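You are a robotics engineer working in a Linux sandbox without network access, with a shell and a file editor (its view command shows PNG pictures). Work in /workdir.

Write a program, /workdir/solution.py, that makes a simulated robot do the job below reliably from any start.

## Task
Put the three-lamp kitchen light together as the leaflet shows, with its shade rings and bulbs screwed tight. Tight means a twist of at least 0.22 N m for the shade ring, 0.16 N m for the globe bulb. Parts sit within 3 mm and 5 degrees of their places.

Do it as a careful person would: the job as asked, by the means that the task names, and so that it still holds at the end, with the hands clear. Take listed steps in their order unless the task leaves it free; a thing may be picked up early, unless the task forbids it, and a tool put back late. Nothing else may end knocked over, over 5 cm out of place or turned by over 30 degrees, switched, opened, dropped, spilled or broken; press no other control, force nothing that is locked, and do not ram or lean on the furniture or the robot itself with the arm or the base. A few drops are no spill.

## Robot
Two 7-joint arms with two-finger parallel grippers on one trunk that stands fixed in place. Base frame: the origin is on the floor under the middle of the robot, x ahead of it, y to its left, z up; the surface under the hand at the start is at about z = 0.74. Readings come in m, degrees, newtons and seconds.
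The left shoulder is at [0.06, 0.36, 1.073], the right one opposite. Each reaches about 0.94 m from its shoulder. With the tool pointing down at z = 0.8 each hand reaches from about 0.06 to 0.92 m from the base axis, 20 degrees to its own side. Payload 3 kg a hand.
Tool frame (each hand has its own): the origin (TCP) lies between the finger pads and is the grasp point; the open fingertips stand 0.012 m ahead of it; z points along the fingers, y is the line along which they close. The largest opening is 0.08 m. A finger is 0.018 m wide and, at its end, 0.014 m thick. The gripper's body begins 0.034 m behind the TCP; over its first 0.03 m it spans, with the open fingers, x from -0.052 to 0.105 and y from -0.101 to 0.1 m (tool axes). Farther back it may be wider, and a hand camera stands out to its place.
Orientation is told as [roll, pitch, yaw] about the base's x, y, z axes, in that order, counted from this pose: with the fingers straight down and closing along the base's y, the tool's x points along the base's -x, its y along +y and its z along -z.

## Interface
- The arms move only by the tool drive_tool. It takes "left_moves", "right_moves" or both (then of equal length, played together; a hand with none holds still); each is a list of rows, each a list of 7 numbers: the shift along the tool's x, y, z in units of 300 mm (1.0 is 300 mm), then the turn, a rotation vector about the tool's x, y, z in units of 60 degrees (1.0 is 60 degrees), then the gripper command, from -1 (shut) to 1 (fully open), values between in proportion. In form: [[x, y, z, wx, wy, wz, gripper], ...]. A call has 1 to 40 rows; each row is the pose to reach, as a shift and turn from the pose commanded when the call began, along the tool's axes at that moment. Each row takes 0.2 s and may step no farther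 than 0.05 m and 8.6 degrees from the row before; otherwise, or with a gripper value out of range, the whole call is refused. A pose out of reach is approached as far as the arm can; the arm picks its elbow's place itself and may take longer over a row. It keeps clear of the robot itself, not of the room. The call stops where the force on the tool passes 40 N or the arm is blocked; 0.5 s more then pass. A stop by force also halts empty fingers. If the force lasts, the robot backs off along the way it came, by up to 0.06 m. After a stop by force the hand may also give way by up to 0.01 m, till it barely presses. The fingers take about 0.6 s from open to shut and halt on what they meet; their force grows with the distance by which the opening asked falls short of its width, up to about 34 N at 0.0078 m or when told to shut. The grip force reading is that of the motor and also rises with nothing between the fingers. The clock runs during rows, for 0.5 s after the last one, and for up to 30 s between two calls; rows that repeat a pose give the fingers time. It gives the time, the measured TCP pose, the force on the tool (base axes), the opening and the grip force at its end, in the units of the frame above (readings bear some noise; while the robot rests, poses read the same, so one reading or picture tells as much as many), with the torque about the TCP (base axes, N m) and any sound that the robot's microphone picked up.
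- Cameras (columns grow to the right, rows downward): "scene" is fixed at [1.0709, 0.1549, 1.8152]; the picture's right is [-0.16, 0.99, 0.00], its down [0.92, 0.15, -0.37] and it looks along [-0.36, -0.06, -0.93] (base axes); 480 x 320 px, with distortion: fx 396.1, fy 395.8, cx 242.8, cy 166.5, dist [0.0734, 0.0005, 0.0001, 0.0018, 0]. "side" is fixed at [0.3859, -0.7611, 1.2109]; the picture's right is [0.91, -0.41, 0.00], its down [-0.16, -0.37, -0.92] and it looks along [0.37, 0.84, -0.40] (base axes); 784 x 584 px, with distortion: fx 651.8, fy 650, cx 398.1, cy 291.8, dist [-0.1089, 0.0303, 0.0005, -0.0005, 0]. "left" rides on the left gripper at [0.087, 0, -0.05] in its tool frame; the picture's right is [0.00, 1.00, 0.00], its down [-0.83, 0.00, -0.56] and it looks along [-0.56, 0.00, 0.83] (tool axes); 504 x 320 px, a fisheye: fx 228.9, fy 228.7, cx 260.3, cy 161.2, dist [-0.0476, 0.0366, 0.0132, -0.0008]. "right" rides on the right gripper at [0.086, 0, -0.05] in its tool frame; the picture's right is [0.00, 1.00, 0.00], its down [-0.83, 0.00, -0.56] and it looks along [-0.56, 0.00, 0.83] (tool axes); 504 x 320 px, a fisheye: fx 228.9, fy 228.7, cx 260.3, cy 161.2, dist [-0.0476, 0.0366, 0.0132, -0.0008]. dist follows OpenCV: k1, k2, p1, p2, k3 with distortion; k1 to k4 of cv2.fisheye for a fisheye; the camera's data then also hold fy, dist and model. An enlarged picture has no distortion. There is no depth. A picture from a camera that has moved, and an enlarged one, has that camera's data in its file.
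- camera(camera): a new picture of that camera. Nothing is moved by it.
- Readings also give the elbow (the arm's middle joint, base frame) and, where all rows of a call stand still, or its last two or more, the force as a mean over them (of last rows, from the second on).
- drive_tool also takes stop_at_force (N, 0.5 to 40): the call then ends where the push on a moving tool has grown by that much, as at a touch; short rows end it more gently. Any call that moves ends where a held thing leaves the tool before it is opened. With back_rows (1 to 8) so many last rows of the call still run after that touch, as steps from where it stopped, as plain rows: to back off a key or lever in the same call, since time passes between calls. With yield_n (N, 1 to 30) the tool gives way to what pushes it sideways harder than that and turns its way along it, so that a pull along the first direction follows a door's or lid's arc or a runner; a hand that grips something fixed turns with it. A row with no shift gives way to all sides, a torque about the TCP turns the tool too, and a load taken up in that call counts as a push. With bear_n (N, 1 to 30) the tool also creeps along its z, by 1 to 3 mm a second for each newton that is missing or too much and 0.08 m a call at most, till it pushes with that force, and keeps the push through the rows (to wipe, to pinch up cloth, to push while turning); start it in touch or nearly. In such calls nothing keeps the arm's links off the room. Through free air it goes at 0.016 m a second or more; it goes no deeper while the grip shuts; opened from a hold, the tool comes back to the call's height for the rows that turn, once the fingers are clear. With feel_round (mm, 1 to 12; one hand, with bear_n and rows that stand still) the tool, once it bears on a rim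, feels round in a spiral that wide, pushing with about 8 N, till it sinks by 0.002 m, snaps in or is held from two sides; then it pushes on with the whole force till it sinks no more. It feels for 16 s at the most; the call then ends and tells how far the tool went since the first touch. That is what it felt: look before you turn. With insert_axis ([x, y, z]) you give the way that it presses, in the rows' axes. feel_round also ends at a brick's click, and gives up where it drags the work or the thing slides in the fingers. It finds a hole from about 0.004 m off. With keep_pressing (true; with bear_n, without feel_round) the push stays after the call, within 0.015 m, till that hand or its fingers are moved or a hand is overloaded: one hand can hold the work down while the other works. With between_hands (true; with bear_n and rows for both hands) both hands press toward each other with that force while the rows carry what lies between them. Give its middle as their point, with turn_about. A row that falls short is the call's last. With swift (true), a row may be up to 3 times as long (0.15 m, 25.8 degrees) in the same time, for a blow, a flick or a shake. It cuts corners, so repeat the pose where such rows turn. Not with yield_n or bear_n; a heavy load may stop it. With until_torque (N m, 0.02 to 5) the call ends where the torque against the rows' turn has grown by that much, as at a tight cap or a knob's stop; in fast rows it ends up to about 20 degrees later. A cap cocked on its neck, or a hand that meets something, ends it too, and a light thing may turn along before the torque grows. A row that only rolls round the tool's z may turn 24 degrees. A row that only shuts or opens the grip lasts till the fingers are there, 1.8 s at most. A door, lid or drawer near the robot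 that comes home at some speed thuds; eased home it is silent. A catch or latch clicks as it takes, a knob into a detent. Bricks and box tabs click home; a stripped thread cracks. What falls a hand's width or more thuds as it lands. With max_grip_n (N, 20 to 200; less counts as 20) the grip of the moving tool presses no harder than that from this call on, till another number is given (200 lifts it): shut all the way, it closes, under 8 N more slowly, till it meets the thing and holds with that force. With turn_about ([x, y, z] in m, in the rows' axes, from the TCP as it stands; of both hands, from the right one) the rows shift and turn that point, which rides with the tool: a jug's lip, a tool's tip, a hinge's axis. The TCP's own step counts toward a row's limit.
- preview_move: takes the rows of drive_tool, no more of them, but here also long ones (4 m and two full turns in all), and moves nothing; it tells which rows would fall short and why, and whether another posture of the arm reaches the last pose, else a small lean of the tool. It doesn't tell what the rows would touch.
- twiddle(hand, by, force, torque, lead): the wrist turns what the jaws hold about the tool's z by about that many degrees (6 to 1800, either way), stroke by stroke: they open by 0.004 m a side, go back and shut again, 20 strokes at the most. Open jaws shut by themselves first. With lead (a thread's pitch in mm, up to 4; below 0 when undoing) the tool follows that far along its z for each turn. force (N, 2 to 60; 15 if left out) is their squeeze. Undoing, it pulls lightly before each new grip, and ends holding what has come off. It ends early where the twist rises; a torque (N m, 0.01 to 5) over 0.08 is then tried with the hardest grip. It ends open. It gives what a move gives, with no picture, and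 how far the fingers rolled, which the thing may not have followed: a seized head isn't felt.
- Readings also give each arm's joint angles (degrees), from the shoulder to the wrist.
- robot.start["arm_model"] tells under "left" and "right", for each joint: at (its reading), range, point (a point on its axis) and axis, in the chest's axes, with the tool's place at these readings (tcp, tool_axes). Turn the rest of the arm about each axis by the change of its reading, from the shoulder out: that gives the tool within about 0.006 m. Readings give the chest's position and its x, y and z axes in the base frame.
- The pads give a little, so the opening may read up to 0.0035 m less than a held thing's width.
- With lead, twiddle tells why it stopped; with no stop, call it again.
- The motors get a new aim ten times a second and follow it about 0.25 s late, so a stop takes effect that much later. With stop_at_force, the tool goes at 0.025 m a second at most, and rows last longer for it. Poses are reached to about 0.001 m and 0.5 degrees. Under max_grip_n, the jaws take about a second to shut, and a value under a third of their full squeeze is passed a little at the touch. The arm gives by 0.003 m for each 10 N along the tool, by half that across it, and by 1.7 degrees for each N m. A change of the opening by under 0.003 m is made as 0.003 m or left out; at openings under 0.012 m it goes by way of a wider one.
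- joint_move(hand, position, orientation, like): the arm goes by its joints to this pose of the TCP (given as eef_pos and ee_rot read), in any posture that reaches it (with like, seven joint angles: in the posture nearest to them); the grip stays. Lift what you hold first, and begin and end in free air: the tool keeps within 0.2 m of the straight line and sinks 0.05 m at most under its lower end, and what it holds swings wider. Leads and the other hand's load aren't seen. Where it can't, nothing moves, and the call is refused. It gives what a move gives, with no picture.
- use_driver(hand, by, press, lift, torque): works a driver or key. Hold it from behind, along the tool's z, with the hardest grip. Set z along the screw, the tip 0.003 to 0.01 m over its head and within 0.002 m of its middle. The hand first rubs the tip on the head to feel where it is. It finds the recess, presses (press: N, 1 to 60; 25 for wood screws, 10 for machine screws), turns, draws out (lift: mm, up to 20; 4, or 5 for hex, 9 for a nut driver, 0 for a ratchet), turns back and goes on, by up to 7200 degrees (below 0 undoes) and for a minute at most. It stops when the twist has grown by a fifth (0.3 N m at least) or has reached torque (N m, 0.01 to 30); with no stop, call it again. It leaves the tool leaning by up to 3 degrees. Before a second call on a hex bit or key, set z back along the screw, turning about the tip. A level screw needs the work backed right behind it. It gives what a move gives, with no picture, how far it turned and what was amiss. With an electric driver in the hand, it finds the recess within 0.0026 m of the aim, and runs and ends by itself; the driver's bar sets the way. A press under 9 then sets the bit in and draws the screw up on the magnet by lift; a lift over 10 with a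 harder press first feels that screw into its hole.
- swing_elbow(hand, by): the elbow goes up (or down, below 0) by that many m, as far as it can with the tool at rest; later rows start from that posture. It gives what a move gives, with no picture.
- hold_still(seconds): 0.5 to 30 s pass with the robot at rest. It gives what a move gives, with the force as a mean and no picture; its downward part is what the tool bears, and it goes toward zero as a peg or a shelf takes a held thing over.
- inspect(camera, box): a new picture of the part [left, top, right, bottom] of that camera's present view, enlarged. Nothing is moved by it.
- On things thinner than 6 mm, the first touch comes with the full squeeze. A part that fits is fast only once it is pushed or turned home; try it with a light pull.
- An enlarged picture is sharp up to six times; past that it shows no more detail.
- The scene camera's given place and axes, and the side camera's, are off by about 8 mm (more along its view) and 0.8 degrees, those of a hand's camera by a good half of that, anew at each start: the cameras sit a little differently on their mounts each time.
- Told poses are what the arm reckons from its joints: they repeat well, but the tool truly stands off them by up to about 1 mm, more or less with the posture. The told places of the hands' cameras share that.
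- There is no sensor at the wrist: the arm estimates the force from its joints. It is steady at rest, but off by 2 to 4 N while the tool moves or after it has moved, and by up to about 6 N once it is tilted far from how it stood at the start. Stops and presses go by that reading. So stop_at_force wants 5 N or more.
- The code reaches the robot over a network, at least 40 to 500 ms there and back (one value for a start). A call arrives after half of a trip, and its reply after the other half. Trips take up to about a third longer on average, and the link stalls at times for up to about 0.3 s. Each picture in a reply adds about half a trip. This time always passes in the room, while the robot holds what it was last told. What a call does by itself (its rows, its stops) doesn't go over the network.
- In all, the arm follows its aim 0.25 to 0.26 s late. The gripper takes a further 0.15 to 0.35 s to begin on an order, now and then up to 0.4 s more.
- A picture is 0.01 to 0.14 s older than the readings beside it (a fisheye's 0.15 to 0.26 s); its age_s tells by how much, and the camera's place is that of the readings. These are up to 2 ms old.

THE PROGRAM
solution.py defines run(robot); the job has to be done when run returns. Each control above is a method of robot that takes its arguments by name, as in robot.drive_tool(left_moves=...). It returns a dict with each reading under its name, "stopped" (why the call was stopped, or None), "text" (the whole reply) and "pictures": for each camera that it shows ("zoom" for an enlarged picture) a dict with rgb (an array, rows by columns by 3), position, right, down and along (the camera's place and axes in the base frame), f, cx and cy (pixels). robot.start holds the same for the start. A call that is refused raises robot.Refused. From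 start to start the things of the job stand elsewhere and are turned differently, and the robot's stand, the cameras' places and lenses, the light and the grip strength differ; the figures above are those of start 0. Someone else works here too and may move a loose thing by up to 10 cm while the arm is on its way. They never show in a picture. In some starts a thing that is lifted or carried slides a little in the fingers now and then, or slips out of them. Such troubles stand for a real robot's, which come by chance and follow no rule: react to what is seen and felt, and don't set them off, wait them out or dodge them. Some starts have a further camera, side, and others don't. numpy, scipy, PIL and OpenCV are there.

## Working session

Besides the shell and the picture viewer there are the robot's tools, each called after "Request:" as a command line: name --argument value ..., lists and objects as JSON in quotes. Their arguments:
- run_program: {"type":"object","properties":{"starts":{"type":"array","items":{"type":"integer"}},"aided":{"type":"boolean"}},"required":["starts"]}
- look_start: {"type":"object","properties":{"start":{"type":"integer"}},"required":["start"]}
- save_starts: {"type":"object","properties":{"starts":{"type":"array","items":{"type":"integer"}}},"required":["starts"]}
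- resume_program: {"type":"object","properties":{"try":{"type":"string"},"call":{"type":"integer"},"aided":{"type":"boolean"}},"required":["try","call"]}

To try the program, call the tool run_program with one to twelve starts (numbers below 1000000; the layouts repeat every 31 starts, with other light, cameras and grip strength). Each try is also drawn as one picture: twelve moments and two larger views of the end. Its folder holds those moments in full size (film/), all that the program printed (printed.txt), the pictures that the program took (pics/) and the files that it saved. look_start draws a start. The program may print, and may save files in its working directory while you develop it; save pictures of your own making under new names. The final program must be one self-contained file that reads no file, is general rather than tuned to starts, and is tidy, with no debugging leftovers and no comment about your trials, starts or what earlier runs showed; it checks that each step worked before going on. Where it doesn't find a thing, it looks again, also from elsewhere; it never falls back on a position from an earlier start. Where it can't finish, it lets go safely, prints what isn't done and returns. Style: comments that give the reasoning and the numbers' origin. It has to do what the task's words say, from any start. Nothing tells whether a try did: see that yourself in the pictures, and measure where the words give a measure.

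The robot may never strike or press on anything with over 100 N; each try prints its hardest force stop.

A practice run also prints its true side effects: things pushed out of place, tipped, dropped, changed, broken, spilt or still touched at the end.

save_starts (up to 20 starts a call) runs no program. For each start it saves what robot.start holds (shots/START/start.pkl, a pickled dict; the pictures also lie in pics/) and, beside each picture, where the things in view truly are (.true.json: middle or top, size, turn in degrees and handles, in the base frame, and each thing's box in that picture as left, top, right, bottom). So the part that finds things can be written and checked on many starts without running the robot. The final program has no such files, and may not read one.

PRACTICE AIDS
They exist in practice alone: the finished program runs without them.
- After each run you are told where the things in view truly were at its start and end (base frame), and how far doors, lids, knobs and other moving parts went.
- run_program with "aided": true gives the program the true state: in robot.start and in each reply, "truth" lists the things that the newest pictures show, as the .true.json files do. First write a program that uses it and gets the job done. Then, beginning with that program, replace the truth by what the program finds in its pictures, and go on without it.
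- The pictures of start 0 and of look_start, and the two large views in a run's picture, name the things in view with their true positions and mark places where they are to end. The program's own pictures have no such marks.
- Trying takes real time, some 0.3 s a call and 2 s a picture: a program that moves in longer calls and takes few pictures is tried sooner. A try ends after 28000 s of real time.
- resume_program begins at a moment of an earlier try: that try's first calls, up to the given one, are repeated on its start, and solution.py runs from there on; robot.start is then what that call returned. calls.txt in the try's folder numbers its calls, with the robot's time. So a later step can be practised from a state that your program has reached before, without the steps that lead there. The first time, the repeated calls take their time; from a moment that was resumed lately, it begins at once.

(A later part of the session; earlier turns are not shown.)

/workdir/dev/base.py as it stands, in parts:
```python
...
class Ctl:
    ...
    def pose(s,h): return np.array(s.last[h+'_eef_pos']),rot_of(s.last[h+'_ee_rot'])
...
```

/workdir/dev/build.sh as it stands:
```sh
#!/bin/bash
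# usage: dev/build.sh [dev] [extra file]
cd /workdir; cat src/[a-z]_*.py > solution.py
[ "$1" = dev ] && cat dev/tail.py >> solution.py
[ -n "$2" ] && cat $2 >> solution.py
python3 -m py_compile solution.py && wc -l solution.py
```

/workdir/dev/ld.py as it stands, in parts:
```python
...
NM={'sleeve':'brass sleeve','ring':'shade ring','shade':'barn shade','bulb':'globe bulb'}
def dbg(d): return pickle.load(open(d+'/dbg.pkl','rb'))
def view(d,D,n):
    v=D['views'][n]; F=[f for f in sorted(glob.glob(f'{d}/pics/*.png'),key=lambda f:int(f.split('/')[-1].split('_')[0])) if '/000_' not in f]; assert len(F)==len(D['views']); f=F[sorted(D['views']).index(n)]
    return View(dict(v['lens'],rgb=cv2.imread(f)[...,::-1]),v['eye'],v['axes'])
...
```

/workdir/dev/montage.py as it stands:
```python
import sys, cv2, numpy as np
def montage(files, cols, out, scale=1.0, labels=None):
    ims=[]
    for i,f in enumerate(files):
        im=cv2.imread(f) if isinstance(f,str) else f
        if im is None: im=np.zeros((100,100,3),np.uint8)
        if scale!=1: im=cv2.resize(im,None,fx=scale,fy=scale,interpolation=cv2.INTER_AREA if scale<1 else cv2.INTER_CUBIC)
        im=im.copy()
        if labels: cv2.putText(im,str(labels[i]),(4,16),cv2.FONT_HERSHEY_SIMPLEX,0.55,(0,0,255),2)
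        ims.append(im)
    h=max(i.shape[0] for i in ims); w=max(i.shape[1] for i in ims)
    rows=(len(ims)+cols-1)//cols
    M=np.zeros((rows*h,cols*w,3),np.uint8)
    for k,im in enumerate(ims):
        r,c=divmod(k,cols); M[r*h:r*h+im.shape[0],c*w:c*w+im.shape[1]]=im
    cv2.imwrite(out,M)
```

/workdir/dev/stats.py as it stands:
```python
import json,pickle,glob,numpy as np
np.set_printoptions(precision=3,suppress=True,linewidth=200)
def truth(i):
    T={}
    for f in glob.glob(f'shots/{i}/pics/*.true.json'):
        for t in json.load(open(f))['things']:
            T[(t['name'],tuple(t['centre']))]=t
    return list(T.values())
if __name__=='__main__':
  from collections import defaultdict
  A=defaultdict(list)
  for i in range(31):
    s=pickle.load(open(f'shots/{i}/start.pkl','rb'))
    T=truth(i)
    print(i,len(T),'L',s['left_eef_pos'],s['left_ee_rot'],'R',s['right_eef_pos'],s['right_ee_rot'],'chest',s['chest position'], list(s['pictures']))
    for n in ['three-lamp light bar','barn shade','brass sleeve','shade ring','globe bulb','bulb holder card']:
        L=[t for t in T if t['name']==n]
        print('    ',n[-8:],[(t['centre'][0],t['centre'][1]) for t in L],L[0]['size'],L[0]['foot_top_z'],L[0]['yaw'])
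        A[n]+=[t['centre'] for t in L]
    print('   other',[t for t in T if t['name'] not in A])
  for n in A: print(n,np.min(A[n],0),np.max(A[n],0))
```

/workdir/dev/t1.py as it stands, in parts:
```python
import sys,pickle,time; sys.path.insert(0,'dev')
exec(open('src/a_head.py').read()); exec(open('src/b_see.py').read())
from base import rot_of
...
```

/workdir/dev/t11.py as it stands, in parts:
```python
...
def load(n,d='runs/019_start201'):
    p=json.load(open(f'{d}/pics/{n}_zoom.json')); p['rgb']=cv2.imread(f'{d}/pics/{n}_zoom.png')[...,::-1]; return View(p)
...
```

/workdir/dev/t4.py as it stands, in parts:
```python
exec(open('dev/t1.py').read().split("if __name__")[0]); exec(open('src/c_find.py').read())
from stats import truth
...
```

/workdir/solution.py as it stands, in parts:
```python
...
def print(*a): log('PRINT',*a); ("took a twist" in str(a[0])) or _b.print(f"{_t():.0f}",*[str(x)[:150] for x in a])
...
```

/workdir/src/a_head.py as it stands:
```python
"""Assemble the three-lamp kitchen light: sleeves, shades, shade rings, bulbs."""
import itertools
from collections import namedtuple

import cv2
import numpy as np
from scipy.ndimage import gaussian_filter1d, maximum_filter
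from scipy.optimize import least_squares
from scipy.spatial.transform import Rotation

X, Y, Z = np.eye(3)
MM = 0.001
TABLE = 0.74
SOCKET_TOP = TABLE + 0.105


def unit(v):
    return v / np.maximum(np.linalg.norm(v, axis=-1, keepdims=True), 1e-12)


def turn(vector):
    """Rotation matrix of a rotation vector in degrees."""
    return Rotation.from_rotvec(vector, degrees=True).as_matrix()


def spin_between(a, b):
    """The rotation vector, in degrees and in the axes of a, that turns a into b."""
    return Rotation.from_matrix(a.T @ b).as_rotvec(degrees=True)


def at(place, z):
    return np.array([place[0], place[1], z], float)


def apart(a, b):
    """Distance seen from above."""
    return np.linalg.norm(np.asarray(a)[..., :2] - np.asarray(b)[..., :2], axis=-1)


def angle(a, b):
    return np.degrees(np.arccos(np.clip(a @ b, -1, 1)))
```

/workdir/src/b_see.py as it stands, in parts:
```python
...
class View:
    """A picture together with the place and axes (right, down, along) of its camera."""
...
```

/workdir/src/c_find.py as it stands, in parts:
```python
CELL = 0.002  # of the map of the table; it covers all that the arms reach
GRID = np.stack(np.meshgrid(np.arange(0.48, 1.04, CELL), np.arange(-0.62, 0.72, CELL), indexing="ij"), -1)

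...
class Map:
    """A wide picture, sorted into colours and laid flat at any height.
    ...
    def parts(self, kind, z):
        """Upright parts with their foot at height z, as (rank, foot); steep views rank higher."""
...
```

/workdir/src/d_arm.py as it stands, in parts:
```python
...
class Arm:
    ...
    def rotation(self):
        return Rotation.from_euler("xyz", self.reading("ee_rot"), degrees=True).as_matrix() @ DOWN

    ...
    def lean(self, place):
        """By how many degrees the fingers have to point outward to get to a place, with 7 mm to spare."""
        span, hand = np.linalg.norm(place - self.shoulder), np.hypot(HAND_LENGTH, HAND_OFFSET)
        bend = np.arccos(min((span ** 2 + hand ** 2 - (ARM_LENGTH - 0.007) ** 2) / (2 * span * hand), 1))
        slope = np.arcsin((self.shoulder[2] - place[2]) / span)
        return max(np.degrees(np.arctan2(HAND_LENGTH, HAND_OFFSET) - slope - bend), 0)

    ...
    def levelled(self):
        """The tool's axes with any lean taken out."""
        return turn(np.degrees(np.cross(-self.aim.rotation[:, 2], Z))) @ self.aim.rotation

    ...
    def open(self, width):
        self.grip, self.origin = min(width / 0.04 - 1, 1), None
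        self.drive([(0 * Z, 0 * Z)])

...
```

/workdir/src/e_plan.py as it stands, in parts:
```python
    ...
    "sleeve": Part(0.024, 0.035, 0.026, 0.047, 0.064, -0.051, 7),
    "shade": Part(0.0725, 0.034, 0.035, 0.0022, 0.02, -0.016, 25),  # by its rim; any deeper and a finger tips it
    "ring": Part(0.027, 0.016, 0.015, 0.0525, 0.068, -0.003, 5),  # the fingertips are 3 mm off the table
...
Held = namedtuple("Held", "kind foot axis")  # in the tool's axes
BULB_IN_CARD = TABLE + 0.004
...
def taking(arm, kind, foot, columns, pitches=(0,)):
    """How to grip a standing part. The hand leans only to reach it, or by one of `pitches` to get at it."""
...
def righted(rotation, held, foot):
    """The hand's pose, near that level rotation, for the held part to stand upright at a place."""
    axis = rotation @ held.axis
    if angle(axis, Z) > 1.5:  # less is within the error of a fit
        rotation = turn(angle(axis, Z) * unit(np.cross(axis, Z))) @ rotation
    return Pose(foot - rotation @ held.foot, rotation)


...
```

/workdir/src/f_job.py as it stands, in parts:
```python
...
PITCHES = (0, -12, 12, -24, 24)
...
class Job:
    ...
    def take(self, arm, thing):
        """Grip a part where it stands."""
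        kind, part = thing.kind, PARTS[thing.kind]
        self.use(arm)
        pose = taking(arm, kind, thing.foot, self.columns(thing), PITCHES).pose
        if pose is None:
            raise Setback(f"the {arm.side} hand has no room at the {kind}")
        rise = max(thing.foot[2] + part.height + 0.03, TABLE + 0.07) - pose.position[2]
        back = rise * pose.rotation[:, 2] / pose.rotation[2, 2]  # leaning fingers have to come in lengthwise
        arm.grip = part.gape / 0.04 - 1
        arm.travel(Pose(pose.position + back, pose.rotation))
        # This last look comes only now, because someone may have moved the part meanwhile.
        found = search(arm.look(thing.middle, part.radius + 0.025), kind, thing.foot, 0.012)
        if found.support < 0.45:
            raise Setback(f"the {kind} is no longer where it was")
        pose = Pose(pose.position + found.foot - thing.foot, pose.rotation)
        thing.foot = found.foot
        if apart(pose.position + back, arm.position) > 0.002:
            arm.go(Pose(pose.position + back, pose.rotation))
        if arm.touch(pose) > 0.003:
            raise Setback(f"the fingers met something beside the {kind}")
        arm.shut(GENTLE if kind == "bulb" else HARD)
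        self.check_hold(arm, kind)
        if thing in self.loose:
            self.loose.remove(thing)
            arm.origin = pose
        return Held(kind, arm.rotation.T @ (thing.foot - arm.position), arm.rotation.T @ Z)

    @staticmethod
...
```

```bash
cd /workdir
python3 - <<'E'
def sub(p,a,b):
    s=open(p).read(); assert s.count(a)==1,(p,a,s.count(a)); open(p,'w').write(s.replace(a,b))
sub('src/a_head.py','''    return np.degrees(np.arccos(np.clip(a @ b, -1, 1)))
''','''    return np.degrees(np.arccos(np.clip(a @ b, -1, 1)))


def aligning(a, b):
    """The shortest turn that takes the direction a to b."""
    return turn(angle(a, b) * unit(np.cross(a, b)))
''')
sub('src/d_arm.py','''turn(np.degrees(np.cross(-self.aim.rotation[:, 2], Z))) @ self.aim.rotation''','''aligning(self.aim.rotation[:, 2], -Z) @ self.aim.rotation''')
sub('src/e_plan.py','''turn(angle(axis, Z) * unit(np.cross(axis, Z))) @ rotation''','''aligning(axis, Z) @ rotation''')
sub('src/e_plan.py','''0.0022, 0.02, -0.016, 25)''','''0.0022, 0.02, -0.016, 38)''')
sub('src/f_job.py','''        return Held(kind, arm.rotation.T @ (thing.foot - arm.position), arm.rotation.T @ Z)
''','''        to_tool = arm.rotation.T
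        if kind != "bulb":  # flat pads set a straight wall square to them, however the hand leans
            to_tool = aligning(to_tool @ Z, unit(to_tool @ Z * [1, 0, 1])) @ to_tool
        return Held(kind, to_tool @ (thing.foot - arm.position), to_tool @ Z)
''')
sub('src/c_find.py','np.arange(0.48, 1.04, CELL)','np.arange(0.48, 1.1, CELL)')
E
dev/build.sh && cat > dev/t16.py <<'E'
import sys,pickle; sys.path.insert(0,'dev')
exec(open('solution.py').read().split('# ======== DEV')[0])
class Rb: pass
r=Rb(); r.start=pickle.load(open('shots/0/start.pkl','rb')); J=Job(r)
for d in np.arange(0.84,0.99,0.01):
    foot=at(J.left.shoulder+d*unit(np.array([0.95,0.127,0])),TABLE)
    c=taking(J.left,'shade',foot,[],PITCHES)
    print(round(d,2), None if c.pose is None else (round(angle(-c.pose.rotation[:,2],Z),1), np.round(c.pose.rotation.T@Z,2)), round(J.left.lean(foot+0.035*Z-0.0725*unit(at(foot-J.left.shoulder,0))),1))
E
python3 dev/t16.py; python3 dev/t6.py | grep -c FAIL; python3 - <<'E'
import sys; sys.path.insert(0,'/workdir/dev')
import os; os.chdir('/workdir')
from stats import truth
import numpy as np
print(sorted(round(max(min(np.hypot(t['centre'][0]-.06,t['centre'][1]-s) for s in(.36,-.36)) for t in truth(i) if t['name']=='barn shade'),3) for i in range(31)))
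E
```

```text
1165 solution.py
0.84 (np.float64(0.0), array([ 0.,  0., -1.])) 0
0.85 (np.float64(0.0), array([ 0.,  0., -1.])) 0
0.86 (np.float64(0.0), array([ 0.,  0., -1.])) 0
0.87 (np.float64(1.0), array([-0.  ,  0.02, -1.  ])) 1.0
0.88 (np.float64(4.0), array([-0.  ,  0.07, -1.  ])) 4.0
0.89 (np.float64(7.2), array([-0.  ,  0.12, -0.99])) 7.2
0.9 (np.float64(10.5), array([-0.  ,  0.18, -0.98])) 10.5
0.91 (np.float64(14.0), array([-0.  ,  0.24, -0.97])) 14.0
0.92 (np.float64(17.8), array([-0.  ,  0.31, -0.95])) 17.8
0.93 (np.float64(22.0), array([-0.  ,  0.38, -0.93])) 22.0
0.94 (np.float64(26.9), array([-0.  ,  0.45, -0.89])) 26.9
0.95 (np.float64(33.1), array([-0.  ,  0.55, -0.84])) 33.1
0.96 None 44.5
0.97 None 48.6
0.98 None 48.8
0.99 None 49.0
0
[np.float64(0.787), np.float64(0.788), np.float64(0.789), np.float64(0.799), np.float64(0.801), np.float64(0.816), np.float64(0.82), np.float64(0.822), np.float64(0.824), np.float64(0.825), np.float64(0.825), np.float64(0.827), np.float64(0.829), np.float64(0.829), np.float64(0.83), np.float64(0.846), np.float64(0.846), np.float64(0.847), np.float64(0.854), np.float64(0.854), np.float64(0.856), np.float64(0.857), np.float64(0.867), np.float64(0.867), np.float64(0.871), np.float64(0.873), np.float64(0.874), np.float64(0.88), np.float64(0.882), np.float64(0.886), np.float64(0.891)]
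```

```bash
cd /workdir && cat > dev/t17.py <<'E'
exec(open('dev/ld.py').read())
ims=[]
for d in sorted(glob.glob('runs/017_*')+glob.glob('runs/018_*')):
    D=dbg(d); out=[]
    for n,v in D['views'].items():
        if v['lens'].get('model')=='fisheye' and v['side']=='left':
            V=view(d,D,n); m=Map(V)
            for kind in ('shade','sleeve','ring','bulb'):
                for s,f in m.parts(kind,BULB_IN_CARD if kind=='bulb' else TABLE):
                    if f[0]>0.98: out.append((kind,n,round(s,2),np.round(f[:2],2).tolist()))
    print(d,out)
E
python3 dev/t17.py; python3 -c "
import json;print([ (t['name'],t.get('size')) for t in json.load(open('/workdir/shots/0/pics/000_scene.true.json'))][:0])" 2>/dev/null
```

```text
Traceback (most recent call last):
  File "/workdir/dev/t17.py", line 7, in <module>
    V=view(d,D,n); m=Map(V)
  File "<string>", line 8, in view
AssertionError
```

```bash
cd /workdir && ls runs/018_start30/pics | head -5; ls runs/018_start30/pics | wc -l;  ls runs/019_start200/pics | wc -l; ls runs/019_start200/pics | head; cat runs/019_start200/pics/$(ls runs/019_start200/pics | grep json | sed -n 6p) | head -c 600
```

```text
0
160
000_left.json
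000_left.png
000_right.json
000_right.png
000_scene.json
000_scene.png
000_side.json
000_side.png
003_left.json
003_left.png
{"position": [0.6786, 0.243, 0.9854], "right": [0.1849, 0.9828, 0.0035], "down": [0.8117, -0.1548, 0.5632], "along": [0.554, -0.1012, -0.8263], "f": 669.5, "cx": 258.2, "cy": 289.4, "age_s": 0.2}ls: cannot access 'runs/018_start30/pics': No such file or directory
ls: cannot access 'runs/018_start30/pics': No such file or directory
```

```bash
cd /workdir && cat > dev/t17.py <<'E'
exec(open('dev/ld.py').read())
import json
for d in sorted(glob.glob('runs/019_*')):
    out=[]; c=0
    for f in sorted(glob.glob(d+'/pics/*_left.json')):
        L=json.load(open(f))
        if L.get('model')=='fisheye' and '/000_' not in f:
            c+=1
            V=View(dict(L,rgb=cv2.imread(f[:-4]+'png')[...,::-1])); m=Map(V)
            for kind in ('shade','sleeve','ring','bulb'):
                for s,p in m.parts(kind,BULB_IN_CARD if kind=='bulb' else TABLE):
                    if p[0]>0.98: out.append((kind,f[-13:-10],round(float(s),2),np.round(p[:2],2).tolist()))
    print(d,c,out)
E
python3 dev/t17.py; df -h /workdir | tail -1
```

```text
runs/019_start200 9 [('bulb', '003', 0.4, [1.05, 0.17]), ('bulb', '024', 0.4, [1.05, 0.17]), ('bulb', '028', 0.4, [1.05, 0.17]), ('bulb', '031', 0.42, [1.01, 0.12]), ('bulb', '033', 0.45, [1.0, -0.1]), ('bulb', '045', 0.39, [1.01, 0.12]), ('bulb', '045', 0.4, [1.05, 0.17]), ('bulb', '173', 0.4, [0.99, 0.21]), ('bulb', '173', 0.38, [1.05, 0.17]), ('bulb', '175', 0.42, [1.01, 0.12]), ('bulb', '177', 0.45, [1.0, -0.09])]
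runs/019_start201 25 [('bulb', '030', 0.4, [0.98, 0.14]), ('bulb', '030', 0.42, [1.07, 0.27]), ('bulb', '074', 0.4, [0.98, 0.14]), ('bulb', '074', 0.42, [1.07, 0.27]), ('bulb', '424', 0.4, [1.0, 0.16]), ('bulb', '426', 0.42, [0.98, 0.27]), ('bulb', '426', 0.4, [0.98, 0.14]), ('bulb', '426', 0.43, [1.07, 0.27]), ('bulb', '447', 0.41, [1.0, 0.16]), ('bulb', '449', 0.41, [0.98, 0.27]), ('bulb', '449', 0.41, [0.98, 0.14]), ('bulb', '449', 0.44, [1.07, 0.27]), ('bulb', '461', 0.4, [1.0, 0.16]), ('bulb', '463', 0.41, [0.98, 0.27]), ('bulb', '463', 0.4, [0.98, 0.13]), ('bulb', '463', 0.43, [1.07, 0.27]), ('bulb', '473', 0.4, [1.0, 0.16]), ('bulb', '475', 0.41, [0.98, 0.27]), ('bulb', '475', 0.4, [0.98, 0.14]), ('bulb', '475', 0.43, [1.07, 0.27]), ('bulb', '486', 0.4, [1.0, 0.16]), ('bulb', '488', 0.41, [0.98, 0.27]), ('bulb', '488', 0.4, [0.98, 0.14]), ('bulb', '488', 0.43, [1.07, 0.27])]
runs/019_start202 6 [('bulb', '030', 0.51, [0.98, 0.24]), ('bulb', '030', 0.47, [1.0, 0.72]), ('bulb', '030', 0.62, [1.02, 0.24])]
runs/019_start203 6 [('bulb', '003', 0.43, [1.0, -0.04]), ('bulb', '024', 0.41, [1.0, -0.04]), ('bulb', '028', 0.42, [1.0, -0.04]), ('bulb', '030', 0.42, [0.98, 0.08]), ('bulb', '030', 0.45, [1.05, 0.33]), ('bulb', '033', 0.45, [0.99, -0.09]), ('bulb', '043', 0.42, [1.0, -0.04])]
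runs/019_start204 6 [('bulb', '031', 0.48, [0.99, 0.34])]
runs/019_start205 9 [('bulb', '004', 0.51, [1.01, -0.11]), ('bulb', '004', 0.37, [1.06, -0.07]), ('bulb', '004', 0.39, [1.09, 0.11]), ('bulb', '024', 0.51, [1.01, -0.12]), ('bulb', '024', 0.39, [1.09, 0.11]), ('bulb', '028', 0.51, [1.01, -0.12]), ('bulb', '028', 0.4, [1.09, 0.11]), ('bulb', '043', 0.51, [1.01, -0.12]), ('bulb', '043', 0.37, [1.06, -0.07]), ('bulb', '043', 0.39, [1.09, 0.11]), ('bulb', '318', 0.51, [1.01, -0.12]), ('bulb', '318', 0.38, [1.09, 0.11]), ('bulb', '320', 0.4, [1.0, 0.27]), ('bulb', '320', 0.39, [1.06, 0.27])]
runs/019_start206 6 [('bulb', '003', 0.49, [0.98, 0.26]), ('bulb', '003', 0.39, [1.0, 0.19]), ('bulb', '003', 0.38, [1.02, 0.09]), ('bulb', '003', 0.4, [1.06, 0.14]), ('bulb', '023', 0.5, [0.98, 0.26]), ('bulb', '023', 0.39, [1.02, 0.09]), ('bulb', '023', 0.4, [1.06, 0.14]), ('bulb', '027', 0.5, [0.98, 0.26]), ('bulb', '027', 0.39, [1.0, 0.19]), ('bulb', '027', 0.39, [1.02, 0.09]), ('bulb', '027', 0.4, [1.06, 0.14]), ('bulb', '032', 0.45, [1.0, -0.12]), ('bulb', '042', 0.49, [0.98, 0.26]), ('bulb', '042', 0.39, [1.02, 0.09]), ('bulb', '042', 0.39, [1.06, 0.14])]
runs/019_start207 9 [('bulb', '004', 0.38, [1.02, -0.17]), ('bulb', '024', 0.39, [1.02, -0.17]), ('bulb', '028', 0.39, [1.02, -0.17]), ('bulb', '031', 0.45, [1.06, 0.24]), ('bulb', '045', 0.39, [1.02, -0.17]), ('bulb', '479', 0.39, [1.02, -0.17]), ('bulb', '481', 0.45, [1.06, 0.24])]
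runs/019_start208 6 [('bulb', '004', 0.46, [0.98, -0.15]), ('bulb', '004', 0.55, [1.1, 0.06]), ('bulb', '004', 0.39, [1.1, 0.12]), ('bulb', '024', 0.45, [0.99, -0.15]), ('bulb', '024', 0.55, [1.1, 0.06]), ('bulb', '024', 0.38, [1.1, 0.12]), ('bulb', '028', 0.44, [0.99, -0.15]), ('bulb', '028', 0.55, [1.1, 0.06]), ('bulb', '028', 0.39, [1.1, 0.12]), ('bulb', '058', 0.46, [0.98, -0.15]), ('bulb', '058', 0.55, [1.1, 0.06]), ('bulb', '058', 0.39, [1.1, 0.12])]
runs/019_start209 6 [('bulb', '031', 0.48, [1.04, 0.18]), ('bulb', '033', 0.38, [1.02, -0.04])]
runs/019_start210 21 [('bulb', '003', 0.39, [1.01, 0.34]), ('bulb', '003', 0.39, [1.02, -0.1]), ('bulb', '023', 0.39, [1.01, 0.34]), ('bulb', '023', 0.39, [1.02, -0.1]), ('bulb', '027', 0.39, [1.01, 0.34]), ('bulb', '027', 0.38, [1.02, -0.11]), ('bulb', '043', 0.38, [1.01, 0.34]), ('bulb', '043', 0.39, [1.02, -0.1]), ('bulb', '158', 0.37, [0.99, 0.42]), ('bulb', '158', 0.39, [1.02, 0.34]), ('bulb', '158', 0.4, [1.02, -0.1]), ('shade', '161', 0.77, [1.02, 0.48]), ('bulb', '166', 0.4, [1.02, 0.34]), ('bulb', '166', 0.39, [1.02, -0.1]), ('shade', '168', 0.77, [1.02, 0.49]), ('bulb', '173', 0.39, [1.02, 0.34]), ('bulb', '173', 0.38, [1.02, -0.1]), ('shade', '175', 0.77, [1.02, 0.49]), ('bulb', '180', 0.4, [1.02, 0.34]), ('bulb', '180', 0.39, [1.02, -0.1]), ('shade', '182', 0.77, [1.02, 0.49]), ('bulb', '186', 0.37, [0.99, 0.42]), ('bulb', '186', 0.39, [1.02, 0.34]), ('bulb', '186', 0.39, [1.02, -0.1]), ('shade', '188', 0.77, [1.02, 0.49])]
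runs/019_start211 6 [('bulb', '003', 0.45, [0.99, -0.12]), ('bulb', '023', 0.43, [0.99, -0.12]), ('bulb', '027', 0.43, [0.99, -0.12]), ('bulb', '030', 0.4, [0.99, 0.17]), ('bulb', '030', 0.4, [1.06, 0.27]), ('bulb', '054', 0.44, [0.99, -0.12])]
/dev/vda        252G  2.4G   79G   3% /
```

```bash
cd /workdir && cat > dev/t18.py <<'E'
exec(open('dev/ld.py').read())
import json
from stats import truth
for d in sorted(glob.glob('runs/019_*')):
    n=int(d.split('start')[1]); T=truth(n%31)
    F=[f for f in sorted(glob.glob(d+'/pics/*_left.json')) if '/000_' not in f and json.load(open(f)).get('model')=='fisheye'][2:5]
    maps=[Map(View(dict(json.load(open(f)),rgb=cv2.imread(f[:-4]+'png')[...,::-1]))) for f in F]
    line=[]
    for kind in ('shade','sleeve','ring','bulb'):
        tt=[t['centre'] for t in T if t['name']==NM[kind]]; best=[0]*len(tt); false=[]
        for m in maps:
            for s,p in m.parts(kind,BULB_IN_CARD if kind=='bulb' else TABLE):
                dd=apart(np.array(tt),p)
                if dd.min()<0.025: best[dd.argmin()]=max(best[dd.argmin()],s)
                else:
                    near=min(T,key=lambda t:apart(t['centre'],p)); 
                    if not(near['name'] in NM.values() and apart(near['centre'],p)<.075) and not near['name'].startswith('three'): false.append((round(float(s),2),near['name'][:7],np.round(p[:2],2).tolist()))
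        line.append(f"{kind} min {min(best):.2f} {sorted(false)[::-1][:2]}")
    print(n,' | '.join(line))
E
python3 dev/t18.py
```

```text
200 shade min 0.80 [] | sleeve min 0.78 [] | ring min 0.66 [] | bulb min 0.88 [(0.66, 'shade r', [0.76, -0.1]), (0.64, 'shade r', [0.76, -0.11])]
201 shade min 0.81 [] | sleeve min 0.75 [] | ring min 0.66 [] | bulb min 0.85 [(0.65, 'shade r', [0.52, -0.18]), (0.63, 'shade r', [0.51, -0.11])]
202 shade min 0.80 [] | sleeve min 0.77 [] | ring min 0.64 [] | bulb min 0.88 [(0.7, 'shade r', [0.78, -0.04]), (0.63, 'shade r', [0.51, -0.11])]
203 shade min 0.81 [] | sleeve min 0.79 [] | ring min 0.66 [] | bulb min 0.85 [(0.68, 'shade r', [0.76, -0.03]), (0.64, 'shade r', [0.76, -0.04])]
204 shade min 0.79 [] | sleeve min 0.80 [] | ring min 0.61 [] | bulb min 0.87 [(0.69, 'shade r', [0.78, -0.08]), (0.64, 'globe b', [0.52, -0.16])]
205 shade min 0.82 [] | sleeve min 0.77 [] | ring min 0.69 [] | bulb min 0.86 [(0.67, 'shade r', [0.79, -0.02]), (0.63, 'globe b', [0.52, -0.19])]
206 shade min 0.80 [] | sleeve min 0.80 [] | ring min 0.63 [] | bulb min 0.90 [(0.69, 'shade r', [0.78, -0.03]), (0.64, 'globe b', [0.52, -0.19])]
207 shade min 0.80 [] | sleeve min 0.81 [] | ring min 0.77 [] | bulb min 0.86 [(0.68, 'brass s', [0.79, 0.24]), (0.65, 'brass s', [0.79, 0.22])]
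208 shade min 0.80 [] | sleeve min 0.81 [] | ring min 0.70 [] | bulb min 0.90 [(0.64, 'globe b', [0.51, -0.18]), (0.64, 'barn sh', [0.85, -0.08])]
209 shade min 0.81 [] | sleeve min 0.77 [] | ring min 0.72 [] | bulb min 0.84 [(0.69, 'shade r', [0.78, -0.03]), (0.65, 'shade r', [0.52, -0.18])]
210 shade min 0.82 [] | sleeve min 0.68 [] | ring min 0.73 [] | bulb min 0.86 [(0.67, 'brass s', [0.77, 0.3]), (0.66, 'shade r', [0.77, -0.05])]
211 shade min 0.79 [] | sleeve min 0.78 [] | ring min 0.69 [] | bulb min 0.88 [(0.71, 'shade r', [0.79, -0.1]), (0.66, 'brass s', [0.81, 0.23])]
```

```bash
cd /workdir && rm -rf old/src_024 && cp -r src old/src_024 && dev/build.sh dev && python3 -c "
print([(n,n%31) for n in (232,234,247,241,243,245,237,239,217,220,223,226)])"
```

```text
1235 solution.py
[(232, 15), (234, 17), (247, 30), (241, 24), (243, 26), (245, 28), (237, 20), (239, 22), (217, 0), (220, 3), (223, 6), (226, 9)]
```

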